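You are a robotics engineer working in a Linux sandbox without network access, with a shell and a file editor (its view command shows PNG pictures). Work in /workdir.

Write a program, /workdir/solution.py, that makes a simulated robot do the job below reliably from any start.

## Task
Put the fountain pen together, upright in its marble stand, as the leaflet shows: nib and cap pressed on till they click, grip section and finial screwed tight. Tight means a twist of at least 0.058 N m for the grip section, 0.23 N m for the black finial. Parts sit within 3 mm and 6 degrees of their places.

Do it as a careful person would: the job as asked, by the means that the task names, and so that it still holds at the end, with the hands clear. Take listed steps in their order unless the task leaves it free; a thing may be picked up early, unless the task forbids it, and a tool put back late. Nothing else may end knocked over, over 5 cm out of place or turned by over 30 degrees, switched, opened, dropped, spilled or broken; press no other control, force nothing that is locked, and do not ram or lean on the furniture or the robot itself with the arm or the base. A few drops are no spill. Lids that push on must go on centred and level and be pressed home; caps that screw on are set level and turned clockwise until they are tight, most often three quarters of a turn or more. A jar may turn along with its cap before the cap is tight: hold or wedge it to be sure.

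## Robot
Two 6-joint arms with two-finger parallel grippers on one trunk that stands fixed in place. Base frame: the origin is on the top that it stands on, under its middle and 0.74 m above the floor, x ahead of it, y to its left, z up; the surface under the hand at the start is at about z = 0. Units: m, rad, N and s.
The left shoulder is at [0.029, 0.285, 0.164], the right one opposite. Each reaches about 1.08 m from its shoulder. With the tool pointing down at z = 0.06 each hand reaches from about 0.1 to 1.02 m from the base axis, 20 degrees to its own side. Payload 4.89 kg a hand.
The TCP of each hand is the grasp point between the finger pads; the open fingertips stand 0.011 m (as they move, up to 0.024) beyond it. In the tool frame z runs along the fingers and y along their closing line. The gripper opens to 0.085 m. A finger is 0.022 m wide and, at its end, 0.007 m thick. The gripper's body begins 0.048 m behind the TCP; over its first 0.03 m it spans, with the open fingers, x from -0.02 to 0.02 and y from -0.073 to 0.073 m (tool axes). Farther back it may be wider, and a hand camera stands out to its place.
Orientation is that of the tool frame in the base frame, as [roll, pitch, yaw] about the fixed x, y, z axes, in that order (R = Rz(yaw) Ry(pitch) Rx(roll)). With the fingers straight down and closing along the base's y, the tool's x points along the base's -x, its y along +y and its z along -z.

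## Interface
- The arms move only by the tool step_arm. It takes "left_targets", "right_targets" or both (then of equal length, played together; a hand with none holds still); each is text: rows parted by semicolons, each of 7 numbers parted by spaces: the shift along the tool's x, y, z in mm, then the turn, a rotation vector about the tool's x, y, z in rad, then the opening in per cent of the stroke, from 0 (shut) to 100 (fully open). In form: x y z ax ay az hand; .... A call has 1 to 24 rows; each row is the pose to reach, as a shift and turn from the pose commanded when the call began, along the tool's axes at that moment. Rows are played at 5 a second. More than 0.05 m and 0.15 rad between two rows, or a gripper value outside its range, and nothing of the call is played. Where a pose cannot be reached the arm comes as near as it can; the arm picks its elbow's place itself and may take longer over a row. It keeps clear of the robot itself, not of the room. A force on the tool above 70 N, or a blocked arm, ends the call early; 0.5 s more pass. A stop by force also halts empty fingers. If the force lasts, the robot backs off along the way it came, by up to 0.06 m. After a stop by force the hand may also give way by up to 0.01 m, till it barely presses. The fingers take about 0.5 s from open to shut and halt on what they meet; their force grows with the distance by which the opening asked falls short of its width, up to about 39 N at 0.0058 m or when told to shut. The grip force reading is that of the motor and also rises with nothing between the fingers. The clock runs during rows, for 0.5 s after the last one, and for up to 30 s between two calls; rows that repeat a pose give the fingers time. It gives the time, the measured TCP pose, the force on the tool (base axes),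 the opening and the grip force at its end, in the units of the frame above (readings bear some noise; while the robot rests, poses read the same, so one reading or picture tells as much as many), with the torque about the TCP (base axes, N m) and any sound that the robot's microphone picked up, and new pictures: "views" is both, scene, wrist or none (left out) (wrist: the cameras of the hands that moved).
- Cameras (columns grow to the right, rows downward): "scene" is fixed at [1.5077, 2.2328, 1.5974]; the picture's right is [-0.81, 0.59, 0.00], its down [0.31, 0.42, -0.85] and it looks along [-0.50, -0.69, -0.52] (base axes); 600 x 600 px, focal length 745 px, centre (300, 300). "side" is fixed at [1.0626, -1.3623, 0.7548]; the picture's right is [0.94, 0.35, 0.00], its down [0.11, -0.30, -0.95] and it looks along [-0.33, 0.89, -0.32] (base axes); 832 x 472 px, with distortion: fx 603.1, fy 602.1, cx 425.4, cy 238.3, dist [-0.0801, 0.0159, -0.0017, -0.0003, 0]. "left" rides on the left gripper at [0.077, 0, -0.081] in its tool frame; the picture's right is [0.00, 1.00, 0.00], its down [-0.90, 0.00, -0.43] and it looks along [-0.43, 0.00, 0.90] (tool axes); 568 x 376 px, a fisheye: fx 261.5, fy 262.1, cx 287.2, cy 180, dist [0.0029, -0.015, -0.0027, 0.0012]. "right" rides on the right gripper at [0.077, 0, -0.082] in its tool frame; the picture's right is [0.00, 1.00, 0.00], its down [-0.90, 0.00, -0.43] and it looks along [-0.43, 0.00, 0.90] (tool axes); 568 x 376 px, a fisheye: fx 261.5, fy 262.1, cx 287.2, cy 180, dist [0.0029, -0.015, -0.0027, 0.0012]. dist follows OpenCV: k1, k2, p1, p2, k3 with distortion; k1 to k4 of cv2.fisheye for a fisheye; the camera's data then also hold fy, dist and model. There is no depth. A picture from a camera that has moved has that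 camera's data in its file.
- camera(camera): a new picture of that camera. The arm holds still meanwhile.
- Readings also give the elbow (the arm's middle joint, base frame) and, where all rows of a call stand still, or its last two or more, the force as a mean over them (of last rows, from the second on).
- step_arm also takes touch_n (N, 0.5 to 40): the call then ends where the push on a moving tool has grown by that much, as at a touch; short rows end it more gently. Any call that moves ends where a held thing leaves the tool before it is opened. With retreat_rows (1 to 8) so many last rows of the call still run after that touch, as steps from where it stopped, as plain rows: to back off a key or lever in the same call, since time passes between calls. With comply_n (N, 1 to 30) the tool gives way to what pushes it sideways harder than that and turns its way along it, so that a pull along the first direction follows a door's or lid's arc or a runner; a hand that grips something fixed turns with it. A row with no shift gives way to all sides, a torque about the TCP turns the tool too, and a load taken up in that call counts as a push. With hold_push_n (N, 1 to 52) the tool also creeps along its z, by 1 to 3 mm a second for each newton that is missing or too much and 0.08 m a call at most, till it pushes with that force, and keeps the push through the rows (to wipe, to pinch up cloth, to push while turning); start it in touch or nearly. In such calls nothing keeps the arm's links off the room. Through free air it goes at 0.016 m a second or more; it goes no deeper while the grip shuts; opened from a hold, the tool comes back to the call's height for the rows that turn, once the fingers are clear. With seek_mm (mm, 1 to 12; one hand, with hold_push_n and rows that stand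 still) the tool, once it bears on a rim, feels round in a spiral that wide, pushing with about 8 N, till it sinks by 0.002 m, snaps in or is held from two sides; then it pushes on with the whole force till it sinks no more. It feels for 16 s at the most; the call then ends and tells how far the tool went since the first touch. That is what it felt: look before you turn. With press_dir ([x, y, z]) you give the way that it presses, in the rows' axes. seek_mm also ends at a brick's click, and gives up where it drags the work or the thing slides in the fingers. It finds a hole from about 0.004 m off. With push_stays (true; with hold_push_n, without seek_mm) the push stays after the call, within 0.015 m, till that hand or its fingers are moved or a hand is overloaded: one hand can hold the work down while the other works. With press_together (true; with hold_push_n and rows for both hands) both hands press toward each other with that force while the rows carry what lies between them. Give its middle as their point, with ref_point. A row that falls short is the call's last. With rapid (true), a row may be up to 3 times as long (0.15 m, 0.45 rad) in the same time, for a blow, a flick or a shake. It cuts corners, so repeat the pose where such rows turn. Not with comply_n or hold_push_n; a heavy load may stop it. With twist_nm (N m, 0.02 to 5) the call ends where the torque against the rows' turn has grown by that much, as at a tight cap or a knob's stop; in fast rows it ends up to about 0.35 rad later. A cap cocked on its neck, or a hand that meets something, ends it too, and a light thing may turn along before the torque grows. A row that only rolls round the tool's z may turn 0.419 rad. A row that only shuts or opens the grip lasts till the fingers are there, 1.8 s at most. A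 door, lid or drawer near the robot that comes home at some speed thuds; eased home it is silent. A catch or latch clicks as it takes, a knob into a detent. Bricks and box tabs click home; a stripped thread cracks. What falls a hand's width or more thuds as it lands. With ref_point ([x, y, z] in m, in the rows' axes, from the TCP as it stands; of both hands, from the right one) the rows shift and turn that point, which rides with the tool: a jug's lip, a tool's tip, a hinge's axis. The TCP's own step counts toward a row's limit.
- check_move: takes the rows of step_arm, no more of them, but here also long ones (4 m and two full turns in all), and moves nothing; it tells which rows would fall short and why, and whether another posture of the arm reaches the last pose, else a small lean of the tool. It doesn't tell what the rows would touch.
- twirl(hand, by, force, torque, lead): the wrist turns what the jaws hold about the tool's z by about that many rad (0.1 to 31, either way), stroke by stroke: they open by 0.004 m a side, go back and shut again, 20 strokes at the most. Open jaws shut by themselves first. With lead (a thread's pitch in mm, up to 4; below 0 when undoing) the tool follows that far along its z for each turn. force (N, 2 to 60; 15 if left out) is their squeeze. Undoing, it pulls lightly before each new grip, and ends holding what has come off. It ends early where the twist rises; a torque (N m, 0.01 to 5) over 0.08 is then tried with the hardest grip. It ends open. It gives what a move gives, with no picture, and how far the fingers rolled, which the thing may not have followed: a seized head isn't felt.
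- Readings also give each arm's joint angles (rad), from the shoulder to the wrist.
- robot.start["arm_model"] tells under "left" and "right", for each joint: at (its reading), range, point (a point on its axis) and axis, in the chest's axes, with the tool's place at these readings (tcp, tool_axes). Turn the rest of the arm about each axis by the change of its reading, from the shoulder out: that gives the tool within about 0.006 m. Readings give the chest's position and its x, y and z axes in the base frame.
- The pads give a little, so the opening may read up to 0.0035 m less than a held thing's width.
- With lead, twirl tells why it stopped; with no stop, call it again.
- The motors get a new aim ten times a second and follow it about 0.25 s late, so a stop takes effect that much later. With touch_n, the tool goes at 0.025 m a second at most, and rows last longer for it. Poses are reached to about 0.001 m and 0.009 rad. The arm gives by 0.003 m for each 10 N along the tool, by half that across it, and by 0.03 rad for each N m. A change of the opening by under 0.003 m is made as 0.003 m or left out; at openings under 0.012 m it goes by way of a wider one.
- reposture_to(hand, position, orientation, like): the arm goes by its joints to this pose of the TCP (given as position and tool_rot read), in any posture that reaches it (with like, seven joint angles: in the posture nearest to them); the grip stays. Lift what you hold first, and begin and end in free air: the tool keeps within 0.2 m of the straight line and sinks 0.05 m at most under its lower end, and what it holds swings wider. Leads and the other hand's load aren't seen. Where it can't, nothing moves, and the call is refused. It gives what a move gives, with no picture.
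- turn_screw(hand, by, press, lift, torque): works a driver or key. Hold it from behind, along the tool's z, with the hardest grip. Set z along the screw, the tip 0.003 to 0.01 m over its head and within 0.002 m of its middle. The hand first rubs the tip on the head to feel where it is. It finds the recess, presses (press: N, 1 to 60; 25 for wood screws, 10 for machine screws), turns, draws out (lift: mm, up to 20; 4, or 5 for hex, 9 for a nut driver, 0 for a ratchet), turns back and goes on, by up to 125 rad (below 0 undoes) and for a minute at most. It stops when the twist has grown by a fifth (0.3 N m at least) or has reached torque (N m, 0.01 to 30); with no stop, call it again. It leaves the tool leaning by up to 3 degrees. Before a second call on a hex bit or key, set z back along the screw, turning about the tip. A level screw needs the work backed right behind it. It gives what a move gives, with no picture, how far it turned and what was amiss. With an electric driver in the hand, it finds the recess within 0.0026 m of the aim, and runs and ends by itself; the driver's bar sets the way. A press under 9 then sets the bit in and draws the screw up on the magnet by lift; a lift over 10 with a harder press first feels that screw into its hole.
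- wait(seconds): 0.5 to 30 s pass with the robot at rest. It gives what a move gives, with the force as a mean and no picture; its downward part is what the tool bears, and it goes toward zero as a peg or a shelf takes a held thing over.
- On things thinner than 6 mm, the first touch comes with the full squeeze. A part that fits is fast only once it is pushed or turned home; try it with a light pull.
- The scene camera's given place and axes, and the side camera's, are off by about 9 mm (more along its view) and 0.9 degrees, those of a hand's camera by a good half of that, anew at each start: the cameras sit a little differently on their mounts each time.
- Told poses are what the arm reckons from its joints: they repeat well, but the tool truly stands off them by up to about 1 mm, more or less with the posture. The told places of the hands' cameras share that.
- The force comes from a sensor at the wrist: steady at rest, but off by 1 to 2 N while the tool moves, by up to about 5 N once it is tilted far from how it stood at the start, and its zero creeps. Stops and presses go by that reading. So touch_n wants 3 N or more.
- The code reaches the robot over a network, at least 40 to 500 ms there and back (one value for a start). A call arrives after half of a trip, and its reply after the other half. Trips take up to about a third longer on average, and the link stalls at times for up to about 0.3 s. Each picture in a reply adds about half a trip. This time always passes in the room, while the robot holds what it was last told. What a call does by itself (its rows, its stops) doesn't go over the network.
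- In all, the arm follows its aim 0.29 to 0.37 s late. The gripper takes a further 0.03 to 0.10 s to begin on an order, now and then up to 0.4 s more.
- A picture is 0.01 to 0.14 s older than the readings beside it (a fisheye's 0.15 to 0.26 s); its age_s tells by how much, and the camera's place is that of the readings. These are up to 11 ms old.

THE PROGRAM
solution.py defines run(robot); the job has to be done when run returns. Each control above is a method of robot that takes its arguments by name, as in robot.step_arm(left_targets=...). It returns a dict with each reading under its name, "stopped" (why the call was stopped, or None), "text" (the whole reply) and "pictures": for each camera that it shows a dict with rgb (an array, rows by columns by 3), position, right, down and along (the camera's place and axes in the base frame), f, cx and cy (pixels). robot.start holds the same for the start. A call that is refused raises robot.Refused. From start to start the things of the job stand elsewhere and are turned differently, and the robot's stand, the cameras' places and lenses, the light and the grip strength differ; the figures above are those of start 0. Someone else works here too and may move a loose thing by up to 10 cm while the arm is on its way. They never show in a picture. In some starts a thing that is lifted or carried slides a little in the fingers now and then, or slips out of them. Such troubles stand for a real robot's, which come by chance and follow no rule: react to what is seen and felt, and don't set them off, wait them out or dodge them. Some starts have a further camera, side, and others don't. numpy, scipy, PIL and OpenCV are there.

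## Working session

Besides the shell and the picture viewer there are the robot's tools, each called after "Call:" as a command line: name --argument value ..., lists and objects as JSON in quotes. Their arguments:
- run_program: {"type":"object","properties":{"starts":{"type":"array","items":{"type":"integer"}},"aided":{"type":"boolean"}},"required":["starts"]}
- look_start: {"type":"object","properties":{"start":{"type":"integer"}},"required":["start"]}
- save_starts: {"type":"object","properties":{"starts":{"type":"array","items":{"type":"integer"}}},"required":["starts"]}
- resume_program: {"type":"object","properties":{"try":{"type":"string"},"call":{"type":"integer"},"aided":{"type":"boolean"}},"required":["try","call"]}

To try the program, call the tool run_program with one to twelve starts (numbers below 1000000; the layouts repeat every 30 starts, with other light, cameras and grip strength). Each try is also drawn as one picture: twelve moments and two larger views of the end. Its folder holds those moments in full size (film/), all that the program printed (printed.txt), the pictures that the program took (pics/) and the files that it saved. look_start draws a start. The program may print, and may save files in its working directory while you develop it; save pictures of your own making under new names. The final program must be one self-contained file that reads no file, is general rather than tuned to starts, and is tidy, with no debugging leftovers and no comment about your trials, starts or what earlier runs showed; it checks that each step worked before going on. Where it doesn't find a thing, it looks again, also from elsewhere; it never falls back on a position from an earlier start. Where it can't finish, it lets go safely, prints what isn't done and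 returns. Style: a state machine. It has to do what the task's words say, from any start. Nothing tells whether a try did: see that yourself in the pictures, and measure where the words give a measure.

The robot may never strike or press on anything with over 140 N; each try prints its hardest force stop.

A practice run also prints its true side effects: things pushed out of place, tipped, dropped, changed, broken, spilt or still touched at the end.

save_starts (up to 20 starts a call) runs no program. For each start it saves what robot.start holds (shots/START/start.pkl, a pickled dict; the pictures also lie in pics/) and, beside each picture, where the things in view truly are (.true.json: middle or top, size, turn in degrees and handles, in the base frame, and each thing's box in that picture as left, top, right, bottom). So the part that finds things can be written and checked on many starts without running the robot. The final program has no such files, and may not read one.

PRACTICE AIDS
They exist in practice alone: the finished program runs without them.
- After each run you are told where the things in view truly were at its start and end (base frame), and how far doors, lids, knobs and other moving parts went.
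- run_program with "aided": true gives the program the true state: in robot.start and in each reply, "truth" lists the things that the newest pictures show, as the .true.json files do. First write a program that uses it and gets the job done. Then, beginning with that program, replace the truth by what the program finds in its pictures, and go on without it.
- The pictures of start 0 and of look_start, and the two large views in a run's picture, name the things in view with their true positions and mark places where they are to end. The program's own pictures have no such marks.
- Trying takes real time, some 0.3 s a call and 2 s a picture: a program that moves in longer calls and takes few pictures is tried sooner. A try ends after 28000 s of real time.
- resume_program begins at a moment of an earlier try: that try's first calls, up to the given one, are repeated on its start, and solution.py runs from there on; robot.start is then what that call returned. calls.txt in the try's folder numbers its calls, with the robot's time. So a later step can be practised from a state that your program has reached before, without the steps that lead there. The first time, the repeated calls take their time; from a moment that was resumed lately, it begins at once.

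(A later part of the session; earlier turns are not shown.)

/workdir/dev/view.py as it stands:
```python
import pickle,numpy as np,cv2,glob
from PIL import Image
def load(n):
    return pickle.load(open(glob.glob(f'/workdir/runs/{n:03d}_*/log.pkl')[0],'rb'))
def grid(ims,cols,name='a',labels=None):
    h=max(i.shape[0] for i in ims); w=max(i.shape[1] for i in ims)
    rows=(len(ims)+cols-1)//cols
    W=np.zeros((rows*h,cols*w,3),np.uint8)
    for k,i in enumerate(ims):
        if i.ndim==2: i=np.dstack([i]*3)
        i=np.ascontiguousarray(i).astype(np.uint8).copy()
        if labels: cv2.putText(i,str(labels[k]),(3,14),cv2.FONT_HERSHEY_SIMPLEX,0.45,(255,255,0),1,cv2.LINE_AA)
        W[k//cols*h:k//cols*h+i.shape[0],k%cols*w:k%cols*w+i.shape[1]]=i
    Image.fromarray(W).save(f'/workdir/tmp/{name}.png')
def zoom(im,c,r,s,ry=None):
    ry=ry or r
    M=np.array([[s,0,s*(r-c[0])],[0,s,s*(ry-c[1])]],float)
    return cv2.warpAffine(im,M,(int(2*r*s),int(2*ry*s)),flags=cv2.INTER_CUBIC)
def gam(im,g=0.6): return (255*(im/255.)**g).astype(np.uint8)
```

View /workdir/tmp/a.png

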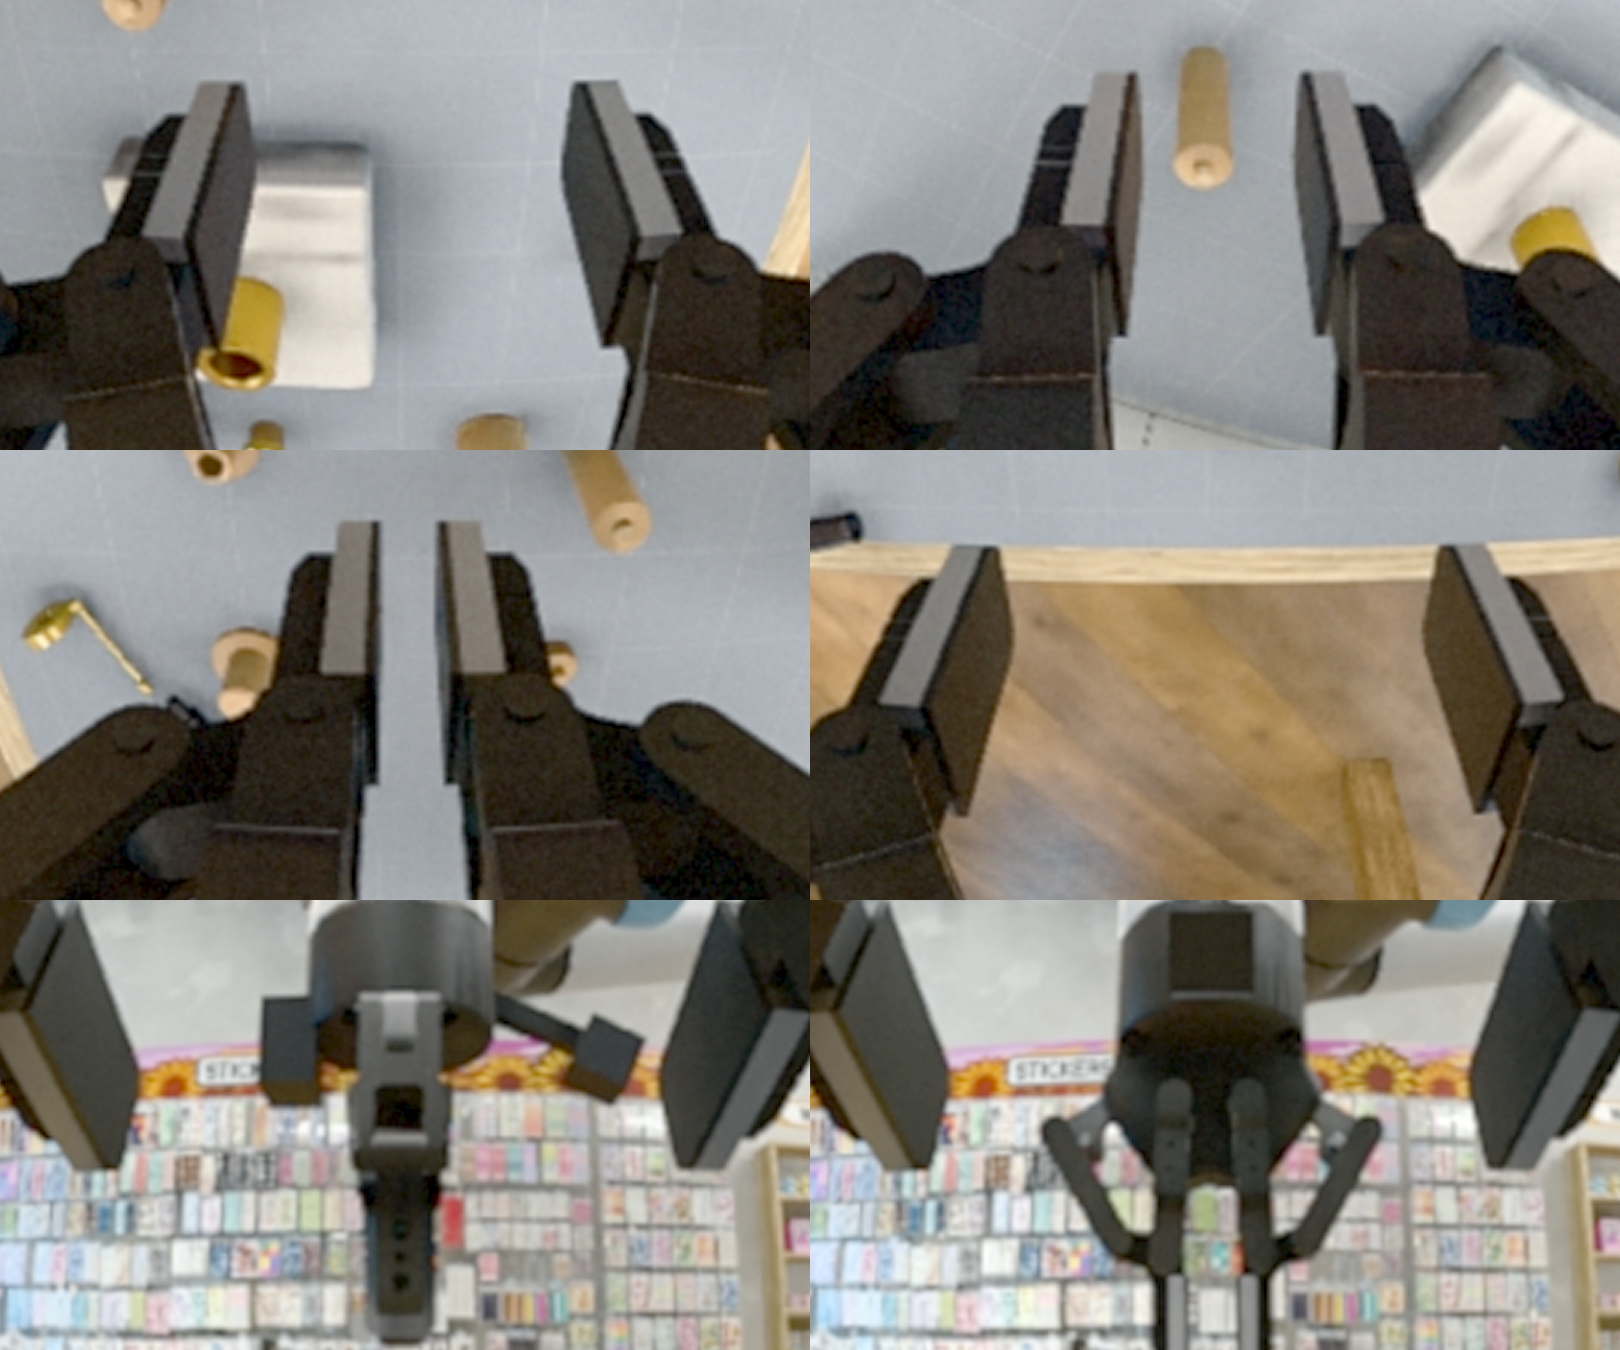

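```bash
mkdir -p /workdir/src && cd /workdir/src && cat > s00_head.py <<'E'
import itertools

import cv2
import numpy as np
from scipy.spatial.transform import Rotation

MM = 0.001
EX, EY, EZ = np.eye(3)
HANDS = ("left", "right")
OTHER = {"left": "right", "right": "left"}


# ---------------------------------------------------------------------------
# Poses, as 4 x 4 matrices
# ---------------------------------------------------------------------------

def unit(v):
    return v / np.linalg.norm(v, axis=-1, keepdims=True)


def rot(vector):
    return cv2.Rodrigues(np.array(vector, float))[0]


def rotvec(R):
    return Rotation.from_matrix(R[:3, :3]).as_rotvec()


def pose(p=(0, 0, 0), R=None):
    T = np.eye(4)
    T[:3, 3] = p
    if R is not None:
        T[:3, :3] = R
    return T


def turn(axis, degrees):
    return pose(R=rot(np.asarray(axis) * np.radians(degrees)))


def nudge(six):
    """The pose of a shift and a rotation vector."""
    return pose(six[:3], rot(six[3:]))


def inv(T):
    return pose(-T[:3, :3].T @ T[:3, 3], T[:3, :3].T)


def apply(T, points):
    return np.asarray(points) @ T[:3, :3].T + T[:3, 3]


def shifted(T, by):
    return pose(by) @ T


def axes(z, x):
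    """Axes with the given z, and with x as near as can be to the given one."""
    z = unit(np.asarray(z, float))
    y = unit(np.cross(z, x))
    return np.column_stack([np.cross(y, z), y, z])


def heading(degrees):
    return np.array([np.cos(np.radians(degrees)), np.sin(np.radians(degrees)), 0.0])


def angle(a, b):
    return np.degrees(np.arctan2(np.linalg.norm(np.cross(a, b)), a @ b))


def aimed(azimuth, lean, spin=0.0):
    """Tool leaning from straight down toward an azimuth; at spin 0 its camera trails."""
    down = pose(R=np.diag([-1.0, 1.0, -1.0]))
    return turn(EZ, azimuth) @ turn(EY, -lean) @ down @ turn(EZ, spin)


def blend(A, B, t):
    """The pose a share t of the way from A to B."""
    return pose(A[:3, 3] + t * (B[:3, 3] - A[:3, 3]), A[:3, :3] @ rot(t * rotvec(inv(A) @ B)))
E
cat > s10_shape.py <<'E'


# ---------------------------------------------------------------------------
# Shapes: turned profiles and boxes, each face with its material
# ---------------------------------------------------------------------------

VOID, MAT, GOLD, TEAL, BLACK, WOOD, BLUE, WHITE, PAD, DIM = range(10)
# Colours relative to the mat's.  Nothing is assumed about VOID; DIM faces give no edges.
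COLOURS = np.array([[1, 1, 1], [1, 1, 1], [1.4, 1.0, 0.2], [0.15, 0.85, 0.7], [0.2, 0.18, 0.18],
                    [1.5, 1.05, 0.62], [0.2, 0.2, 0.7], [1.7, 1.5, 1.3], [0.2, 0.17, 0.15], [1, 1, 1]])
BOX_EDGES = [(axis, np.roll([0, a, b], axis)) for axis in range(3) for a in (-1, 1) for b in (-1, 1)]


class Shape:
    """profile: (radius, height, material up to the next point) about z.
    boxes: (x0, x1, y0, y1, z0, z1, material).  All in millimetres."""

    def __init__(self, profile=(), boxes=()):
        profile = np.array(profile, float).reshape(-1, 3)
        boxes = np.array(boxes, float).reshape(-1, 7)
        self.rz = profile[:, :2] * MM
        self.ring_material = profile[:-1, 2].astype(int)
        self.low = np.minimum(boxes[:, 0:6:2], boxes[:, 1:6:2]) * MM
        self.high = np.maximum(boxes[:, 0:6:2], boxes[:, 1:6:2]) * MM
        self.box_material = boxes[:, 6].astype(int)
        r, z = self.rz.T
        corners = np.vstack([np.c_[r, r, z], np.c_[-r, -r, z], self.low, self.high])
        self.bounds = np.array([corners.min(0), corners.max(0)])
        self.middle = self.bounds.mean(0)
        self.reach = np.linalg.norm(self.bounds[1] - self.middle)

    def cast(self, eye, rays):
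        """Distance to the first face that each ray meets, and that face's material."""
        hits, materials = [], []
        if len(self.rz):
            r0, z0 = self.rz[:-1].T
            dr, dz = np.diff(self.rz, axis=0).T
            k = dz * r0 + dr * (eye[2] - z0)
            up = rays[:, 2:]
            a = dz ** 2 * (1 - up ** 2) - dr ** 2 * up ** 2
            b = dz ** 2 * (rays[:, :2] @ eye[:2])[:, None] - dr * up * k
            c = dz ** 2 * (eye[:2] @ eye[:2]) - k ** 2
            root = np.sqrt(np.maximum(b * b - a * c, 0))
            length = np.hypot(dr, dz)
            for sign in (-1, 1):
                t = (sign * root - b) / np.where(np.abs(a) < 1e-20, 1e-20, a)
                r = np.hypot(eye[0] + t * rays[:, :1], eye[1] + t * rays[:, 1:2]) - r0
                z = eye[2] + t * up - z0
                share = (r * dr + z * dz) / length ** 2
                on = (t > 0) & (share >= 0) & (share <= 1) & (np.abs(r * dz - z * dr) < 1e-6 * length)
                hits.append(np.where(on, t, np.inf))
                materials.append(self.ring_material)
        if len(self.low):
            step = np.where(np.abs(rays) < 1e-12, 1e-12, rays)[:, None]
            t0, t1 = (self.low - eye) / step, (self.high - eye) / step
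            enter, leave = np.minimum(t0, t1).max(2), np.maximum(t0, t1).min(2)
            hits.append(np.where((enter < leave) & (enter > 0), enter, np.inf))
            materials.append(self.box_material)
        hits = np.hstack(hits)
        first = hits.argmin(1)
        return hits[np.arange(len(rays)), first], np.concatenate(materials)[first]

    def outline(self, eye, gap):
        """Points about a gap apart on all rims, flanks and box edges, with their tangents."""
        points, tangents = [np.zeros((0, 3))], [np.zeros((0, 3))]

        def line(a, b):
            length = np.linalg.norm(b - a)
            n = min(int(length / gap + 0.5), 30)
            points.append(a + np.outer((np.arange(n) + 0.5) / max(n, 1), b - a))
            tangents.append(np.tile((b - a) / length, (n, 1)))

        for r, z in self.rz[self.rz[:, 0] > 0]:
            phi = np.linspace(0, 2 * np.pi, int(np.clip(2 * np.pi * r / gap, 8, 72)), endpoint=False)
            points.append(np.c_[r * np.cos(phi), r * np.sin(phi), np.full(len(phi), z)])
            tangents.append(np.c_[-np.sin(phi), np.cos(phi), 0 * phi])
        for (r0, z0), (r1, z1) in zip(self.rz[:-1], self.rz[1:]):
            if z1 <= z0:
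                continue
            cosine = (r0 + (r1 - r0) / (z1 - z0) * (eye[2] - z0)) / (np.hypot(*eye[:2]) + 1e-9)
            for sign in (-1, 1) if abs(cosine) < 1 else ():
                side = heading(np.degrees(np.arctan2(eye[1], eye[0]) + sign * np.arccos(cosine)))
                line(r0 * side + z0 * EZ, r1 * side + z1 * EZ)
        for low, high, material in zip(self.low, self.high, self.box_material):
            for axis, signs in BOX_EDGES if material != DIM else ():
                start = np.where(signs > 0, high, low)
                line(start, np.where(np.arange(3) == axis, high, start))
        return np.vstack(points), np.vstack(tangents)


def trace(bodies, eye, rays):
    """Depth, material and index of the (shape, pose) body that each ray meets first."""
    depth = np.full(len(rays), np.inf)
    material = np.full(len(rays), VOID)
    owner = np.full(len(rays), -1)
    for index, (shape, T) in enumerate(bodies):
        to_middle = apply(T, shape.middle) - eye
        near = np.flatnonzero(to_middle @ to_middle - (rays @ to_middle) ** 2 < shape.reach ** 2)
        if len(near):
            t, m = shape.cast(apply(inv(T), eye), rays[near] @ T[:3, :3])
            closer = t < depth[near]
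            near = near[closer]
            depth[near], material[near], owner[near] = t[closer], m[closer], index
    return depth, material, owner
E
cat > s30_view.py <<'E'


# ---------------------------------------------------------------------------
# Pictures of the hand cameras, and fitting shapes to their edges
# ---------------------------------------------------------------------------

class View:
    """One picture, with its lens, the camera's pose and how the hands stood."""

    def __init__(self, picture, hand, tools, widths):
        self.hand, self.tools, self.widths = hand, tools, widths
        self.rgb = np.asarray(picture["rgb"], np.float32)
        self.focal = np.array([picture["f"], picture.get("fy", picture["f"])])
        self.centre = np.array([picture["cx"], picture["cy"]])
        self.dist = np.asarray(picture["dist"], float)
        self.told = pose(picture["position"], axes(picture["along"], picture["right"]))
        self.T = self.told
        self.image = None
        self.size = np.array(self.rgb.shape[1::-1])

    def bend(self, theta):
        s = theta * theta
        k = self.dist
        return theta * (1 + s * (k[0] + s * (k[1] + s * (k[2] + s * k[3]))))

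    def pixel(self, local):
        r = np.hypot(local[..., 0], local[..., 1]) + 1e-12
        return self.centre + self.focal * local[..., :2] * (self.bend(np.arctan2(r, local[..., 2])) / r)[..., None]

    def project(self, points):
        return self.pixel(apply(inv(self.T), points))

    def rays(self, pixels):
        xy = (pixels - self.centre) / self.focal
        r = np.hypot(xy[..., 0], xy[..., 1]) + 1e-12
        table = np.linspace(0, 1.4, 400)
        theta = np.interp(r, self.bend(table), table)
        local = np.concatenate([xy * (np.sin(theta) / r)[..., None], np.cos(theta)[..., None]], -1)
        return local @ self.T[:3, :3].T

    def shows(self, pixels, border=4):
        """Which pixels lie inside the picture and its image circle."""
        inside = ((pixels > border) & (pixels < self.size - 1 - border)).all(-1)
        return inside & (np.linalg.norm(pixels - self.centre, axis=-1) < 0.49 * self.size[0] - border)

    def balance(self, tint=None):
        """Scale the colours so that the mat reads (1, 1, 1); gives the mat's tint."""
        rgb = cv2.blur(self.rgb, (5, 5))[::3, ::3].reshape(-1, 3)
        rgb = rgb[rgb[:, 1] > 45]
        chroma = np.log((rgb + 1) / (rgb[:, 1:2] + 1))
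        if tint is None:
            tint = np.median(chroma[(chroma[:, 2] - chroma[:, 0] > 0.05) & (chroma[:, 0] > -0.45)], axis=0)
        for tolerance in (0.07, 0.04, 0.04):
            like = np.abs(chroma - tint).max(1) < tolerance
            if like.sum() > 300:
                tint = np.median(chroma[like], axis=0)
        level = np.percentile(rgb[like, 1], 60) if like.sum() > 300 else 130.0
        self.image = (self.rgb / (level * np.exp(tint))).astype(np.float32)
        return tint

    def sample(self, pixels):
        pixels = pixels.astype(np.float32)
        return cv2.remap(self.image, pixels[..., 0], pixels[..., 1], cv2.INTER_LINEAR,
                         borderMode=cv2.BORDER_REPLICATE)


def expected_edges(view, bodies, count):
    """The edges that the first so many bodies should show among all of them."""
    eye = view.T[:3, 3]
    owner, local, world, tangent = [], [], [], []
    for index, (shape, T) in enumerate(bodies[:count]):
        gap = 2.5 * max(np.linalg.norm(apply(T, shape.middle) - eye), 0.04) / view.focal[0]
        points, tangents = shape.outline(apply(inv(T), eye), gap)
        owner.append(np.full(len(points), index))
        local.append(points)
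        world.append(apply(T, points))
        tangent.append(tangents @ T[:3, :3].T)
    owner, local, world, tangent = (np.concatenate(a) for a in (owner, local, world, tangent))
    pixels = view.project(world)
    along = view.project(world + 1e-5 * tangent) - pixels
    normal = along[:, ::-1] * [1, -1] / (np.linalg.norm(along, axis=1, keepdims=True) + 1e-12)
    keep = view.shows(pixels)
    owner, local, world, pixels, normal = (a[keep] for a in (owner, local, world, pixels, normal))
    probes = pixels + np.array([-1.6, -0.08, 0.08, 1.6])[:, None, None] * normal
    depth, material, _ = (a.reshape(4, -1) for a in trace(bodies, eye, view.rays(probes).reshape(-1, 3)))
    in_front = np.abs(np.minimum(depth[1], depth[2]) - np.linalg.norm(world - eye, axis=1)) < 2.5 * MM
    contrast = np.abs(COLOURS[material[1]] - COLOURS[material[2]]).max(0 + 1) > 0.3
    contrast |= (material[1:3] == VOID).any(0) & (material[1] != material[2])
    keep = in_front & contrast & (material != DIM).all(0) & (material[0] == material[1]) & (material[2] == material[3])
    flip = depth[1] > depth[2]
    normal = np.where(flip[:, None], -normal, normal)
    inner, outer = np.where(flip, material[[2, 1]], material[[1, 2]])
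    return tuple(a[keep] for a in (owner, local, pixels, normal, inner, outer))


def seek_edges(view, pixels, normal, inner, outer, span):
    """How far along its normal each edge is really found, and how clearly (0: not at all)."""
    offsets = np.arange(-span - 2, span + 2.01, 0.5)
    across = pixels[:, None] + offsets[:, None] * normal[:, None]
    beside = 0.7 * (normal[:, ::-1] * [1, -1])[:, None]
    colours = (view.sample(across) + view.sample(across + beside) + view.sample(across - beside)) / 3
    a = COLOURS[inner]
    b = np.where((outer == VOID)[:, None], colours[:, -4:].mean(1), COLOURS[outer])
    spread = 0.03 * np.eye(3) + 0.1 * (a[:, :, None] * a[:, None] + b[:, :, None] * b[:, None])
    weights = np.linalg.solve(spread, (a - b)[..., None])[..., 0]
    contrast = (weights * (a - b)).sum(1)
    level = ((colours - b[:, None]) * weights[:, None]).sum(2) / (contrast[:, None] + 1e-6)
    fall = (level[:, :-4] + level[:, 1:-3] - level[:, 3:-1] - level[:, 4:]) / 2
    offsets = offsets[2:-2]
    before, here, after = fall[:, :-2], fall[:, 1:-1], fall[:, 2:]
    merit = np.where((here >= before) & (here > after), here, 0) * np.exp(-0.5 * (offsets[1:-1] / (span + 1)) ** 2)
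    rows, best = np.arange(len(pixels)), merit.argmax(1)
    before, here, after = before[rows, best], here[rows, best], after[rows, best]
    found = offsets[1:-1][best] + 0.25 * (before - after) / np.minimum(before - 2 * here + after, -1e-6)
    clear = (merit[rows, best] > 0.08) & (contrast > 1.0) & view.shows(pixels + found[:, None] * normal, 2)
    return np.where(clear, found, 0), np.where(clear, np.minimum(here / 0.3, 1), 0)


class Fit:
    """Fits parameters so that the edges of a model lie on those in some pictures.

    model(x) gives for each view the camera's pose, the bodies to fit and those that are only
    in the way or behind.  x starts at zero; sigma is how far each entry is likely to be off.
    """

    def __init__(self, views, model, sigma, spans=(6, 4, 2.5, 2, 2)):
        self.views, self.model = views, model
        sigma = np.asarray(sigma, float)
        self.x = np.zeros(len(sigma))
        for span in spans:
            self.match(span)
            base = self.residuals(self.x)
            J = np.column_stack([(self.residuals(self.x + 1e-3 * s * e) - base) / 1e-3
                                 for s, e in zip(sigma, np.eye(len(sigma)))])
            step, error = np.zeros(len(sigma)), base
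            for scale in np.geomspace(span, 0.2 * span, 6):
                w = self.weight / (1 + (error / scale) ** 2) ** 2
                H = J.T @ (w[:, None] * J) + np.eye(len(sigma))
                step = -np.linalg.solve(H, J.T @ (w * base) + self.x / sigma)
                error = base + J @ step
            self.x = self.x + step * sigma
        self.error = error
        self.spread = np.sqrt(np.diag(np.linalg.inv(H))) * sigma
        self.agrees = (np.abs(error) < 0.9) & (self.weight > 0)

    def match(self, span):
        self.edges, weight = [], []
        for view, (camera, fitted, rest) in zip(self.views, self.model(self.x)):
            kept, view.T = view.T, camera
            owner, local, pixels, normal, inner, outer = expected_edges(view, fitted + rest, len(fitted))
            found = clear = np.zeros(0)
            if len(owner):
                found, clear = seek_edges(view, pixels, normal, inner, outer, span)
            view.T = kept
            self.edges.append((owner, local, pixels + found[:, None] * normal, normal))
            weight.append(clear * np.where(outer == VOID, 0.5, 1.0))
        self.weight = np.concatenate(weight)
        self.owner = np.concatenate([edges[0] for edges in self.edges])
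        self.seen_by = np.concatenate([np.full(len(e[0]), i) for i, e in enumerate(self.edges)])

    def residuals(self, x):
        out = []
        for view, (camera, fitted, _), (owner, local, target, normal) in zip(self.views, self.model(x), self.edges):
            T = (inv(camera) @ np.array([T for _, T in fitted]))[owner]
            pixels = view.pixel((T[:, :3, :3] @ local[..., None])[..., 0] + T[:, :3, 3])
            out.append(((pixels - target) * normal).sum(1))
        return np.concatenate(out)

    def support(self, body=None, view=None):
        """The share of the expected edges that were found, and their number."""
        chosen = np.ones(len(self.owner), bool)
        if body is not None:
            chosen &= self.owner == body
        if view is not None:
            chosen &= self.seen_by == view
        found = int(self.agrees[chosen].sum())
        return found / max(chosen.sum(), 1), found
E
cat > s20_things.py <<'E'


# ---------------------------------------------------------------------------
# The things.  Parts have z along the pen, from their lower end.  The board's
# frame lies on the mat under the stand's socket, with x toward its front.
# ---------------------------------------------------------------------------

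def peg(*steps):
    """A wooden peg from (radius, top) steps, from the mat up."""
    profile, z = [], 0
    for r, top in steps:
        profile += [(r, z, WOOD), (r, top, WOOD)]
        z = top
    return Shape(profile + [(0, z, WOOD)])


PEGS = [(peg((13, 24)), (90, -120)), (peg((10, 24)), (90, -200)), (peg((9, 12), (6, 18)), (-10, -120)),
        (peg((10, 3), (3.5, 9)), (-10, -200)), (peg((7, 46), (2, 50)), (-10, 120)), (peg((7, 8), (2.5, 14)), (-10, 200)),
        (peg((10, 3), (5, 13)), (90, 120)), (peg((12, 3), (6, 22)), (90, 200))]
SOCKET = Shape([(12, 22, GOLD), (12, 52, GOLD), (8.5, 52, GOLD), (8.5, 24, GOLD), (0, 24, GOLD)])
MARBLE = Shape(boxes=[(-40, 40, -50, 50, 0, 22, WHITE)])
SHEET = Shape(boxes=[(-170, 190, -380, 380, -9, 0, MAT)])


def finger_tip(width):
    """How far beyond the TCP the fingers end at an opening."""
    return -0.0325 + np.sqrt(0.05715 ** 2 - (width / 2 - 0.005) ** 2)
E
cat > /workdir/dev/build.py <<'E'
import glob
def source(upto='s99'):
    return ''.join(open(f).read() for f in sorted(glob.glob('/workdir/src/s*.py')) if f.split('/')[-1][:3] <= upto)
def write_lib():
    open('/workdir/dev/lib.py','w').write(source())
if __name__=='__main__':
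    write_lib()
E
cat > /workdir/dev/vdev.py <<'E'
import build; build.write_lib()
from lib import *
from view import *
np.set_printoptions(precision=4, suppress=True, linewidth=170)
def tool_of(r,h): return pose(r[h+'_position'],Rotation.from_euler('xyz',r[h+'_tool_rot']).as_matrix())
def mkview(l,tint=None):
    r=l['read']; v=View(l['pic'],l['cam'],{h:tool_of(r,h) for h in HANDS},{h:r[h+'_grip_width'] for h in HANDS}); v.tint=v.balance(tint); v.tag=l['tag']; return v
def draw(v,cam,fitted,rest=(),c=None,r=None,s=2,span=2,g=0.8,ry=None):
    kept,v.T=v.T,cam
    o,loc,pix,n,i,ou=expected_edges(v,list(fitted)+list(rest),len(fitted))
    if c is None: c=v.size/2; r=c[0]; ry=c[1]
    elif len(c)==3: c=v.project(np.array(c))
    ry=ry or r
    im=gam(zoom(v.rgb.astype(np.uint8),c,r,s,ry),g)
    if len(o):
        f,cl=seek_edges(v,pix,n,i,ou,span)
        for p,q,k in zip(pix,pix+f[:,None]*n,cl):
            P=(p-c+[r,ry])*s; Q=(q-c+[r,ry])*s
            cv2.circle(im,tuple((P*16).astype(int)),10,(255,0,0) if k>0 else (255,0,255),-1,cv2.LINE_AA,4)
            if k>0: cv2.line(im,tuple((P*16).astype(int)),tuple((Q*16).astype(int)),(0,255,0),1,cv2.LINE_AA,4)
    v.T=kept
    return im
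E
cd /workdir/dev && cat > c1.py <<'E'
from vdev import *
import time
L=[l for l in load(6) if l['tag']=='cal' and l['cam']=='left']
V=[mkview(l) for l in L]
B=pose([0.455,-0.1,0.009])
def board(B): return [(s,B@pose([x*MM,y*MM,0])) for s,(x,y) in PEGS]+[(SOCKET,B),(MARBLE,B)]
def hand(v):
    w=v.widths[v.hand]*500; t=finger_tip(v.widths[v.hand])*1e3
    return Shape(boxes=[(-12,12,s*w,s*(w+16),t-40,t+1,DIM) for s in(-1,1)]+[(-22,22,s*w,s*75,-90,t-38,DIM) for s in(-1,1)]+[(-40,40,-40,40,-100,-50,DIM)])
H=[hand(v) for v in V]
def model(x):
    b=board(B@nudge(np.r_[x[6:9],0,0,0]))
    return [(v.told@nudge(x[:6]),b,[(SHEET,B),(h,v.tools[v.hand])]) for v,h in zip(V,H)]
t=time.time()
f=Fit(V,model,[.005]*3+[.01]*3+[.001]*3,(10,8,6,4,3,2))
print(time.time()-t,f.x*1e3,f.spread*1e3,f.support())
M=model(f.x)
ims=[]
for k in (1,4,5):
  for j in (0,3,4,5,6,7,8):
    c=apply(M[k][1][j][1],M[k][1][j][0].middle)
    V[k].T=M[k][0]
    if V[k].shows(V[k].project(c)): ims.append(draw(V[k],*M[k],c=c,r=32,s=5))
grid(ims,5)
E
python3 c1.py
```

```text
0.46955108642578125 [ -1.7365   1.3539  -0.5929 -10.3751  -1.4356   3.8305   1.2682  -0.4681   0.7553] [0.2029 0.2622 0.2326 1.0275 0.8933 0.6116 0.0635 0.0724 0.2625] (np.float64(0.6478935698447894), 1461)
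```

View /workdir/tmp/a.png

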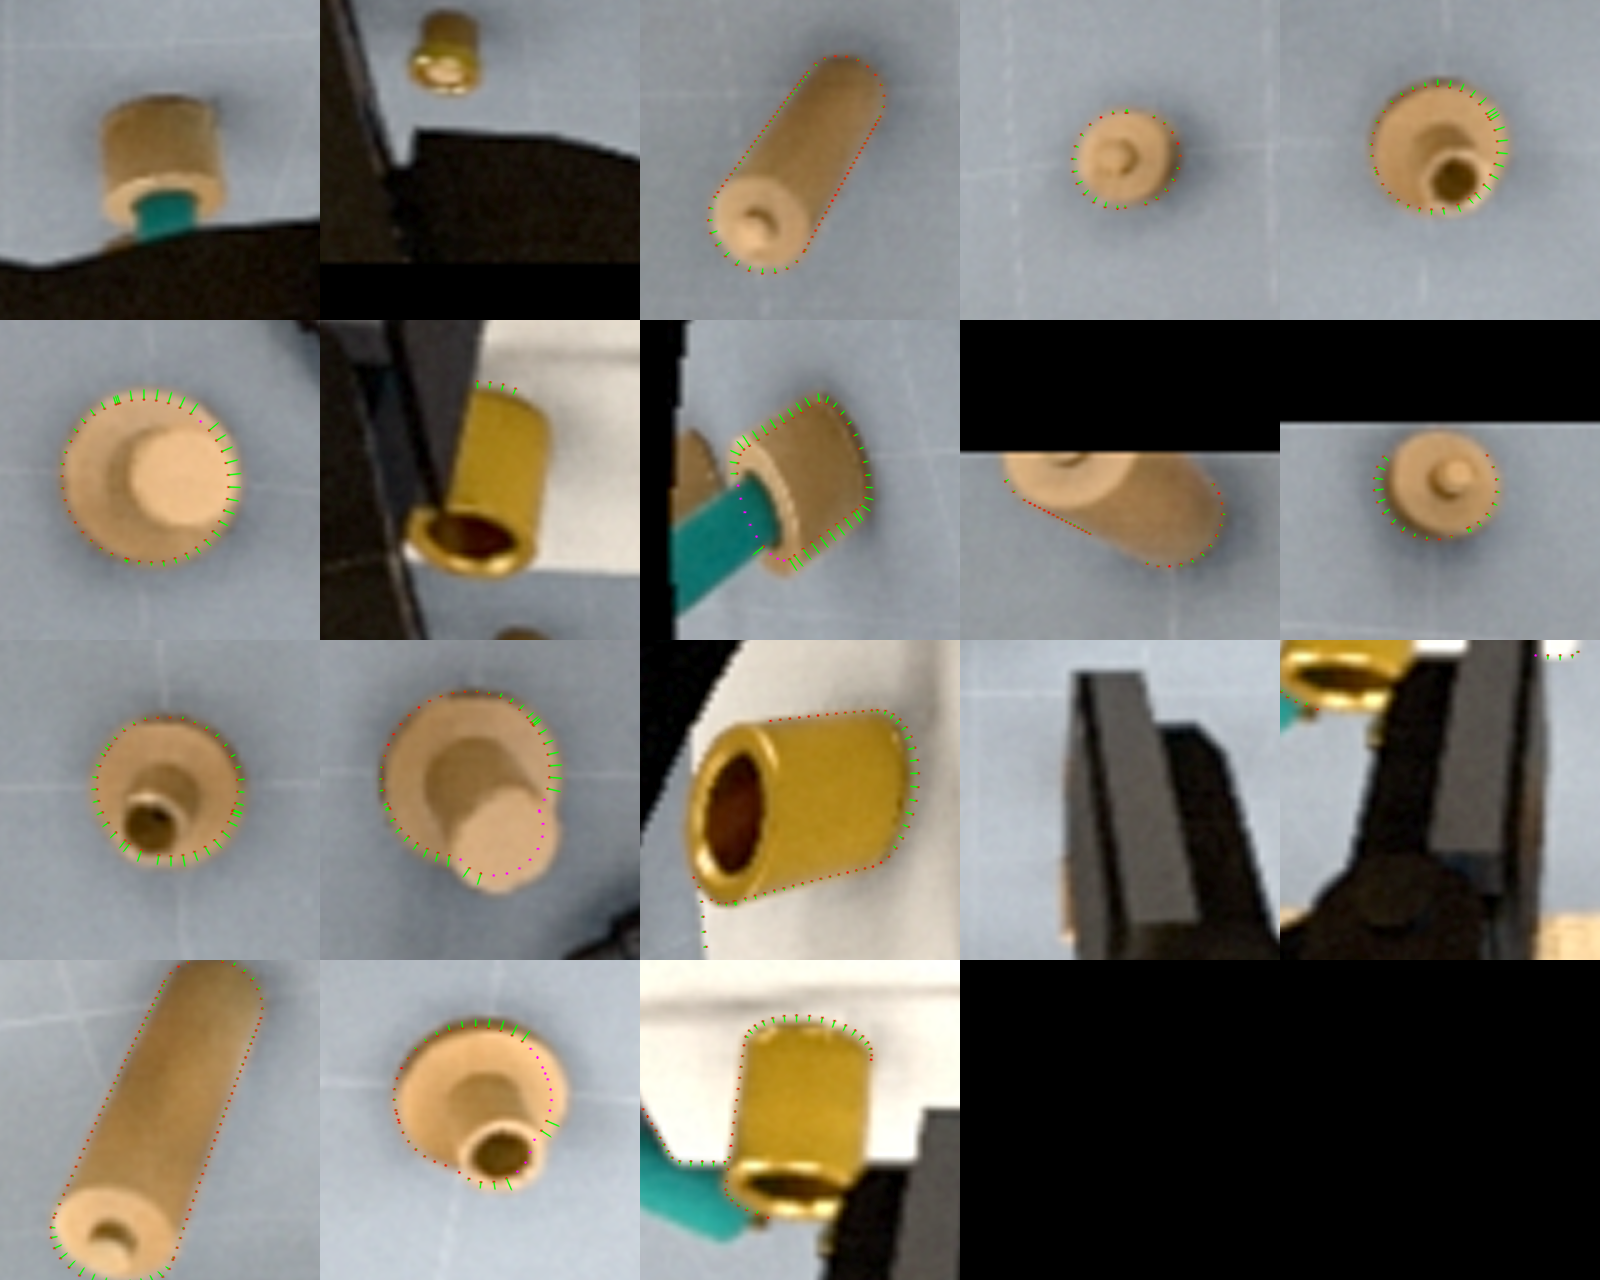

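```bash
cd /workdir/dev && cat >> vdev.py <<'E'
class ShapeFit(Fit):
    """Fit whose shapes may depend on x."""
    def match(self, span):
        super().match(span)
        self.par=[]
        for (cam,fitted,_),(owner,local,_,_) in zip(self.model(self.x),self.edges):
            d={}
            for b in np.unique(owner):
                sh=fitted[b][0]; P=local[owner==b]; n=len(P)
                best=np.full(n,np.inf); seg=np.zeros(n,int); fr=np.zeros(n); box=np.full(n,-1); rel=np.zeros((n,3))
                q=np.c_[np.hypot(P[:,0],P[:,1]),P[:,2]]
                for j in range(len(sh.rz)-1):
                    a,e=sh.rz[j],sh.rz[j+1]-sh.rz[j]; t=np.clip((q-a)@e/(e@e),0,1); dd=np.linalg.norm(q-a-t[:,None]*e,axis=1)
                    m=dd<best; best[m]=dd[m]; seg[m]=j; fr[m]=t[m]
                for j in range(len(sh.low)):
                    t=(P-sh.low[j])/(sh.high[j]-sh.low[j]); m=(best>1e-7)&(box<0)&((t>-1e-6)&(t<1+1e-6)).all(1)&((np.abs(np.abs(t-.5)-.5)<1e-6).sum(1)>=2)
                    box[m]=j; rel[m]=t[m]
                d[b]=(seg,fr,np.arctan2(P[:,1],P[:,0]),box,rel)
            self.par.append(d)
    def residuals(self,x):
        out=[]
        for view,(cam,fitted,_),(owner,local,target,normal),d in zip(self.views,self.model(x),self.edges,self.par):
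            W=np.zeros_like(local)
            for b,(seg,fr,phi,box,rel) in d.items():
                sh,T=fitted[b]; P=np.zeros((len(seg),3))
                if len(sh.rz):
                    rz=sh.rz[seg]*(1-fr[:,None])+sh.rz[seg+1]*fr[:,None]; P=np.c_[rz[:,0]*np.cos(phi),rz[:,0]*np.sin(phi),rz[:,1]]
                m=box>=0
                if m.any(): P[m]=sh.low[box[m]]+rel[m]*(sh.high-sh.low)[box[m]]
                W[owner==b]=apply(inv(cam)@T,P)
            out.append(((view.pixel(W)-target)*normal).sum(1))
        return np.concatenate(out)
class Params:
    """named parameters: P('name',init,sigma) inside model functions"""
    def __init__(s): s.names=[]; s.init=[]; s.sig=[]; s.x=None; s.idx={}
    def __call__(s,n,v,sig=1.0):
        if n not in s.idx: s.idx[n]=len(s.names); s.names.append(n); s.init.append(v); s.sig.append(sig)
        return v+(s.x[s.idx[n]] if s.x is not None else 0)
    def vec(s,n,sigs): return np.array([s(f'{n}{i}',0,g) if g>0 else 0 for i,g in enumerate(sigs)])
    def fit(s,V,build,spans=(6,4,3,2,2,2)):
        s.x=None; build()
        def model(x): s.x=x; return build()
        f=ShapeFit(V,model,s.sig,spans); s.x=f.x; s.f=f
        print('support',f.support(),'rms',np.sqrt(np.mean(f.error[f.agrees]**2)))
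        return f
    def show(s,skip=None):
        print('; '.join('%s=%.2f(%.2f)'%(n,(v+x)*(1e3 if g<0.05 else 1),e*(1e3 if g<0.05 else 1)) for n,v,x,e,g in zip(s.names,s.init,s.f.x,s.f.spread,s.sig) if not(skip and n.startswith(skip))))
def dimhand(w):
    t=finger_tip(w)*1e3; w=w*500
    return Shape(boxes=[(-9,9,s*(w+6),s*(w+17),t-42,t-2,DIM) for s in(-1,1)]+[(-22,22,s*(w-1),s*75,-90,t-39,DIM) for s in(-1,1)]+[(-40,40,-40,40,-100,-50,DIM)])
E
cat > c2.py <<'E'
from vdev import *
import sys
L=[l for l in load(6) if l['tag']=='cal']
V=[mkview(l) for l in L]
P=Params()
B0=pose([0.455,-0.1,0.009])
H=[dimhand(v.widths[v.hand]) for v in V]
G=np.array([[0.,1,0],[-0.9025,0,-0.4307],[-0.4307,0,0.9025]]).T
NOM=pose([0.077,0,-0.081],axes(G[:,2],G[:,0]))
MODE=sys.argv[1]
def build():
    pegs=[(peg((P('bar_r',15),P('bar_z',25))),(90,-120)),(peg((P('car_r',10.5),P('car_z',25))),(90,-200)),
     (peg((P('band_r',8.5),12),(6,18)),(-10,-120)),(peg((P('clip_r',11),P('clip_z',4)),(3.5,9)),(-10,-200)),
     (peg((P('cap_r',7),P('cap_z',46)),(2,50)),(-10,120)),(peg((P('fin_r',7.3),P('fin_z',8)),(2.5,14)),(-10,200)),
     (peg((P('nib_r',11),P('nib_z',4)),(P('nib_r2',5),P('nib_z2',16))),(90,120)),(peg((P('gr_r',13),P('gr_z',4)),(P('gr_r2',6),P('gr_z2',24))),(90,200))]
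    mz=P('marble_z',22)
    so=Shape([(P('so_r',12),mz,GOLD),(P('so_r',12),P('so_z',52),GOLD),(8.5,P('so_z',52),GOLD),(8.5,24,GOLD),(0,24,GOLD)])
    mx,my=P('mx',40),P('my',50)
    ma=Shape(boxes=[(-mx,mx,-my,my,0,mz,WHITE)])
    out=[]
    for k,(v,h) in enumerate(zip(V,H)):
        B=B0
        b=[(s,B@pose([x*MM,y*MM,0])) for s,(x,y) in pegs]+[(so,B),(ma,B)]
        t=v.told@inv(NOM)
        if MODE=='tool': t=pose(v.tools[v.hand][:3,3],t[:3,:3])
        t=pose(P.vec('off'+v.hand,[.002]*3))@t@nudge(P.vec(f'_v{k}_',[.0003]*3+[.0007]*3))
        cam=t@NOM@nudge(P.vec('m'+v.hand,[.005]*3+[.01]*3))
        w=v.widths[v.hand]; tip=finger_tip(w)*1e3+P('tip',0); hw=w*500+P('gap',0); px=P('px',11); pl=P('pl',37.5)
        pads=Shape(boxes=[(-px,px,s*hw,s*(hw+1.3),tip-pl,tip,PAD) for s in(-1,1)]+[(-px-.01,px+.01,s*(hw+1.3),s*(hw+7.5),tip-pl,tip+.01,DIM) for s in(-1,1)])
        out.append((cam,b+[(pads,t)],[(SHEET,B),(h,t)]))
    return out
f=P.fit(V,build,(10,8,6,4,3,2,2)); P.show('_')
print(np.array([x for n,x in zip(P.names,f.x) if n[0]=='_']).reshape(-1,6).round(5)*1e3)
print([tuple(np.round(f.support(10,k),2).tolist()) for k in range(len(V))])
M=build()
grid([draw(V[k],*M[k],c=(284,150),r=284,ry=150,s=1.5) for k in (1,4,9,11)],2)
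E
python3 c2.py cam; python3 c2.py tool
```

```text
support (np.float64(0.8806627886479816), 4996) rms 0.31056257325316683
bar_r=15.87(0.06); bar_z=24.59(0.32); car_r=11.58(0.08); car_z=26.21(0.41); band_r=8.47(0.19); clip_r=10.97(0.09); clip_z=3.76(0.43); cap_r=6.79(0.04); cap_z=44.83(0.26); fin_r=6.77(0.11); fin_z=7.03(0.52); nib_r=10.88(0.07); nib_z=2.84(0.33); nib_r2=4.72(0.32); nib_z2=15.13(0.57); gr_r=12.93(0.08); gr_z=3.08(0.47); gr_r2=6.70(0.24); gr_z2=23.22(0.52); marble_z=22.40(0.23); so_r=12.08(0.07); so_z=51.51(0.33); mx=39.59(0.06); my=49.56(0.08); offleft0=-1.69(0.12); offleft1=0.26(0.13); offleft2=-0.91(0.41); mleft0=-1.52(0.09); mleft1=0.50(0.29); mleft2=0.35(0.36); mleft3=-12.95(1.14); mleft4=-2.31(0.72); mleft5=3.27(0.45); tip=-0.57(0.41); gap=0.07(0.04); px=10.02(0.16); pl=37.50(1.00); offright0=0.53(0.13); offright1=-1.53(0.13); offright2=-0.60(0.42); mright0=5.40(0.10); mright1=-0.36(0.32); mright2=-5.22(0.36); mright3=5.09(1.19); mright4=-9.59(0.69); mright5=0.26(0.46)
[[ 0.16  0.   -0.1  -0.03  0.24  0.18]
 [-0.13 -0.06 -0.07  0.03 -0.04  0.01]
 [-0.06 -0.16  0.12  0.24  0.02 -0.11]
 [-0.23 -0.21 -0.12  0.08 -0.14  0.04]
 [-0.06 -0.19  0.03  0.16 -0.09 -0.04]
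 [-0.11 -0.24  0.09  0.04  0.07 -0.24]
 [-0.03  0.18 -0.02 -0.07  0.03 -0.09]
 [-0.1   0.17  0.15 -0.31 -0.18  0.25]
 [ 0.22  0.21 -0.03 -0.3   0.27  0.13]
 [-0.46  0.27  0.   -0.14 -0.24 -0.  ]
 [-0.45  0.02  0.1  -0.14 -0.17 -0.11]
 [ 0.27 -0.08 -0.1   0.01  0.14 -0.04]
 [ 0.12  0.27  0.01 -0.13  0.06  0.14]
 [ 0.47 -0.15 -0.23 -0.09  0.23 -0.28]
 [ 0.29 -0.35  0.09  0.25  0.32 -0.  ]
 [-0.6  -0.63  0.01  0.68 -0.58  0.18]]
[(0.66, 46.0), (0.94, 79.0), (1.0, 84.0), (0.98, 49.0), (0.5, 1.0), (0.95, 57.0), (1.0, 86.0), (0.71, 55.0), (0.97, 62.0), (0.83, 65.0), (0.82, 60.0), (0.97, 56.0), (0.0, 0.0), (0.92, 45.0), (0.97, 77.0), (0.99, 70.0)]
support (np.float64(0.8859571453869312), 5003) rms 0.3188654886189511
bar_r=15.87(0.06); bar_z=24.60(0.32); car_r=11.57(0.08); car_z=26.20(0.41); band_r=8.33(0.19); clip_r=10.97(0.09); clip_z=3.75(0.43); cap_r=6.79(0.04); cap_z=44.87(0.26); fin_r=6.77(0.11); fin_z=7.03(0.51); nib_r=10.87(0.07); nib_z=2.88(0.33); nib_r2=4.72(0.32); nib_z2=15.16(0.56); gr_r=12.94(0.07); gr_z=3.10(0.47); gr_r2=6.70(0.24); gr_z2=23.27(0.53); marble_z=22.41(0.23); so_r=12.09(0.07); so_z=51.49(0.32); mx=39.58(0.06); my=49.54(0.08); offleft0=-0.37(0.12); offleft1=0.10(0.13); offleft2=-1.07(0.41); mleft0=-1.55(0.10); mleft1=0.75(0.29); mleft2=-0.23(0.36); mleft3=-13.37(1.16); mleft4=-1.99(0.73); mleft5=3.39(0.45); tip=-1.10(0.42); gap=0.07(0.04); px=10.00(0.17); pl=37.50(1.00); offright0=0.43(0.13); offright1=-1.69(0.13); offright2=-1.21(0.42); mright0=5.38(0.10); mright1=-0.20(0.32); mright2=-5.60(0.36); mright3=4.47(1.19); mright4=-9.43(0.70); mright5=0.37(0.46)
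[[ 0.1   0.03 -0.14 -0.01  0.19  0.17]
 [-0.09  0.14 -0.02 -0.08 -0.02  0.02]
 [-0.19 -0.13  0.1   0.23 -0.05 -0.11]
 [-0.14 -0.14 -0.04  0.05 -0.11 -0.02]
 [ 0.01 -0.02  0.02  0.11 -0.05 -0.01]
 [-0.04 -0.05  0.05 -0.07  0.13 -0.2 ]
 [-0.09 -0.   -0.15  0.06  0.   -0.12]
 [-0.1   0.11  0.18 -0.22 -0.18  0.25]
 [ 0.14  0.27 -0.05 -0.36  0.2   0.18]
 [-0.31  0.23  0.03 -0.11 -0.16 -0.01]
 [-0.54  0.01  0.14 -0.13 -0.2  -0.14]
 [ 0.33  0.   -0.04 -0.03  0.15 -0.01]
 [ 0.1   0.24  0.06 -0.07  0.06  0.15]
 [ 0.45 -0.18 -0.21 -0.06  0.24 -0.3 ]
 [ 0.27 -0.17  0.04  0.11  0.29  0.02]
 [-0.6  -0.7  -0.11  0.77 -0.54  0.13]]
[(0.84, 57.0), (0.94, 77.0), (0.99, 81.0), (0.96, 48.0), (0.5, 1.0), (0.93, 55.0), (0.99, 83.0), (0.84, 64.0), (0.97, 60.0), (0.86, 65.0), (0.82, 58.0), (0.96, 54.0), (0.0, 0.0), (0.92, 44.0), (0.98, 78.0), (0.97, 68.0)]
```

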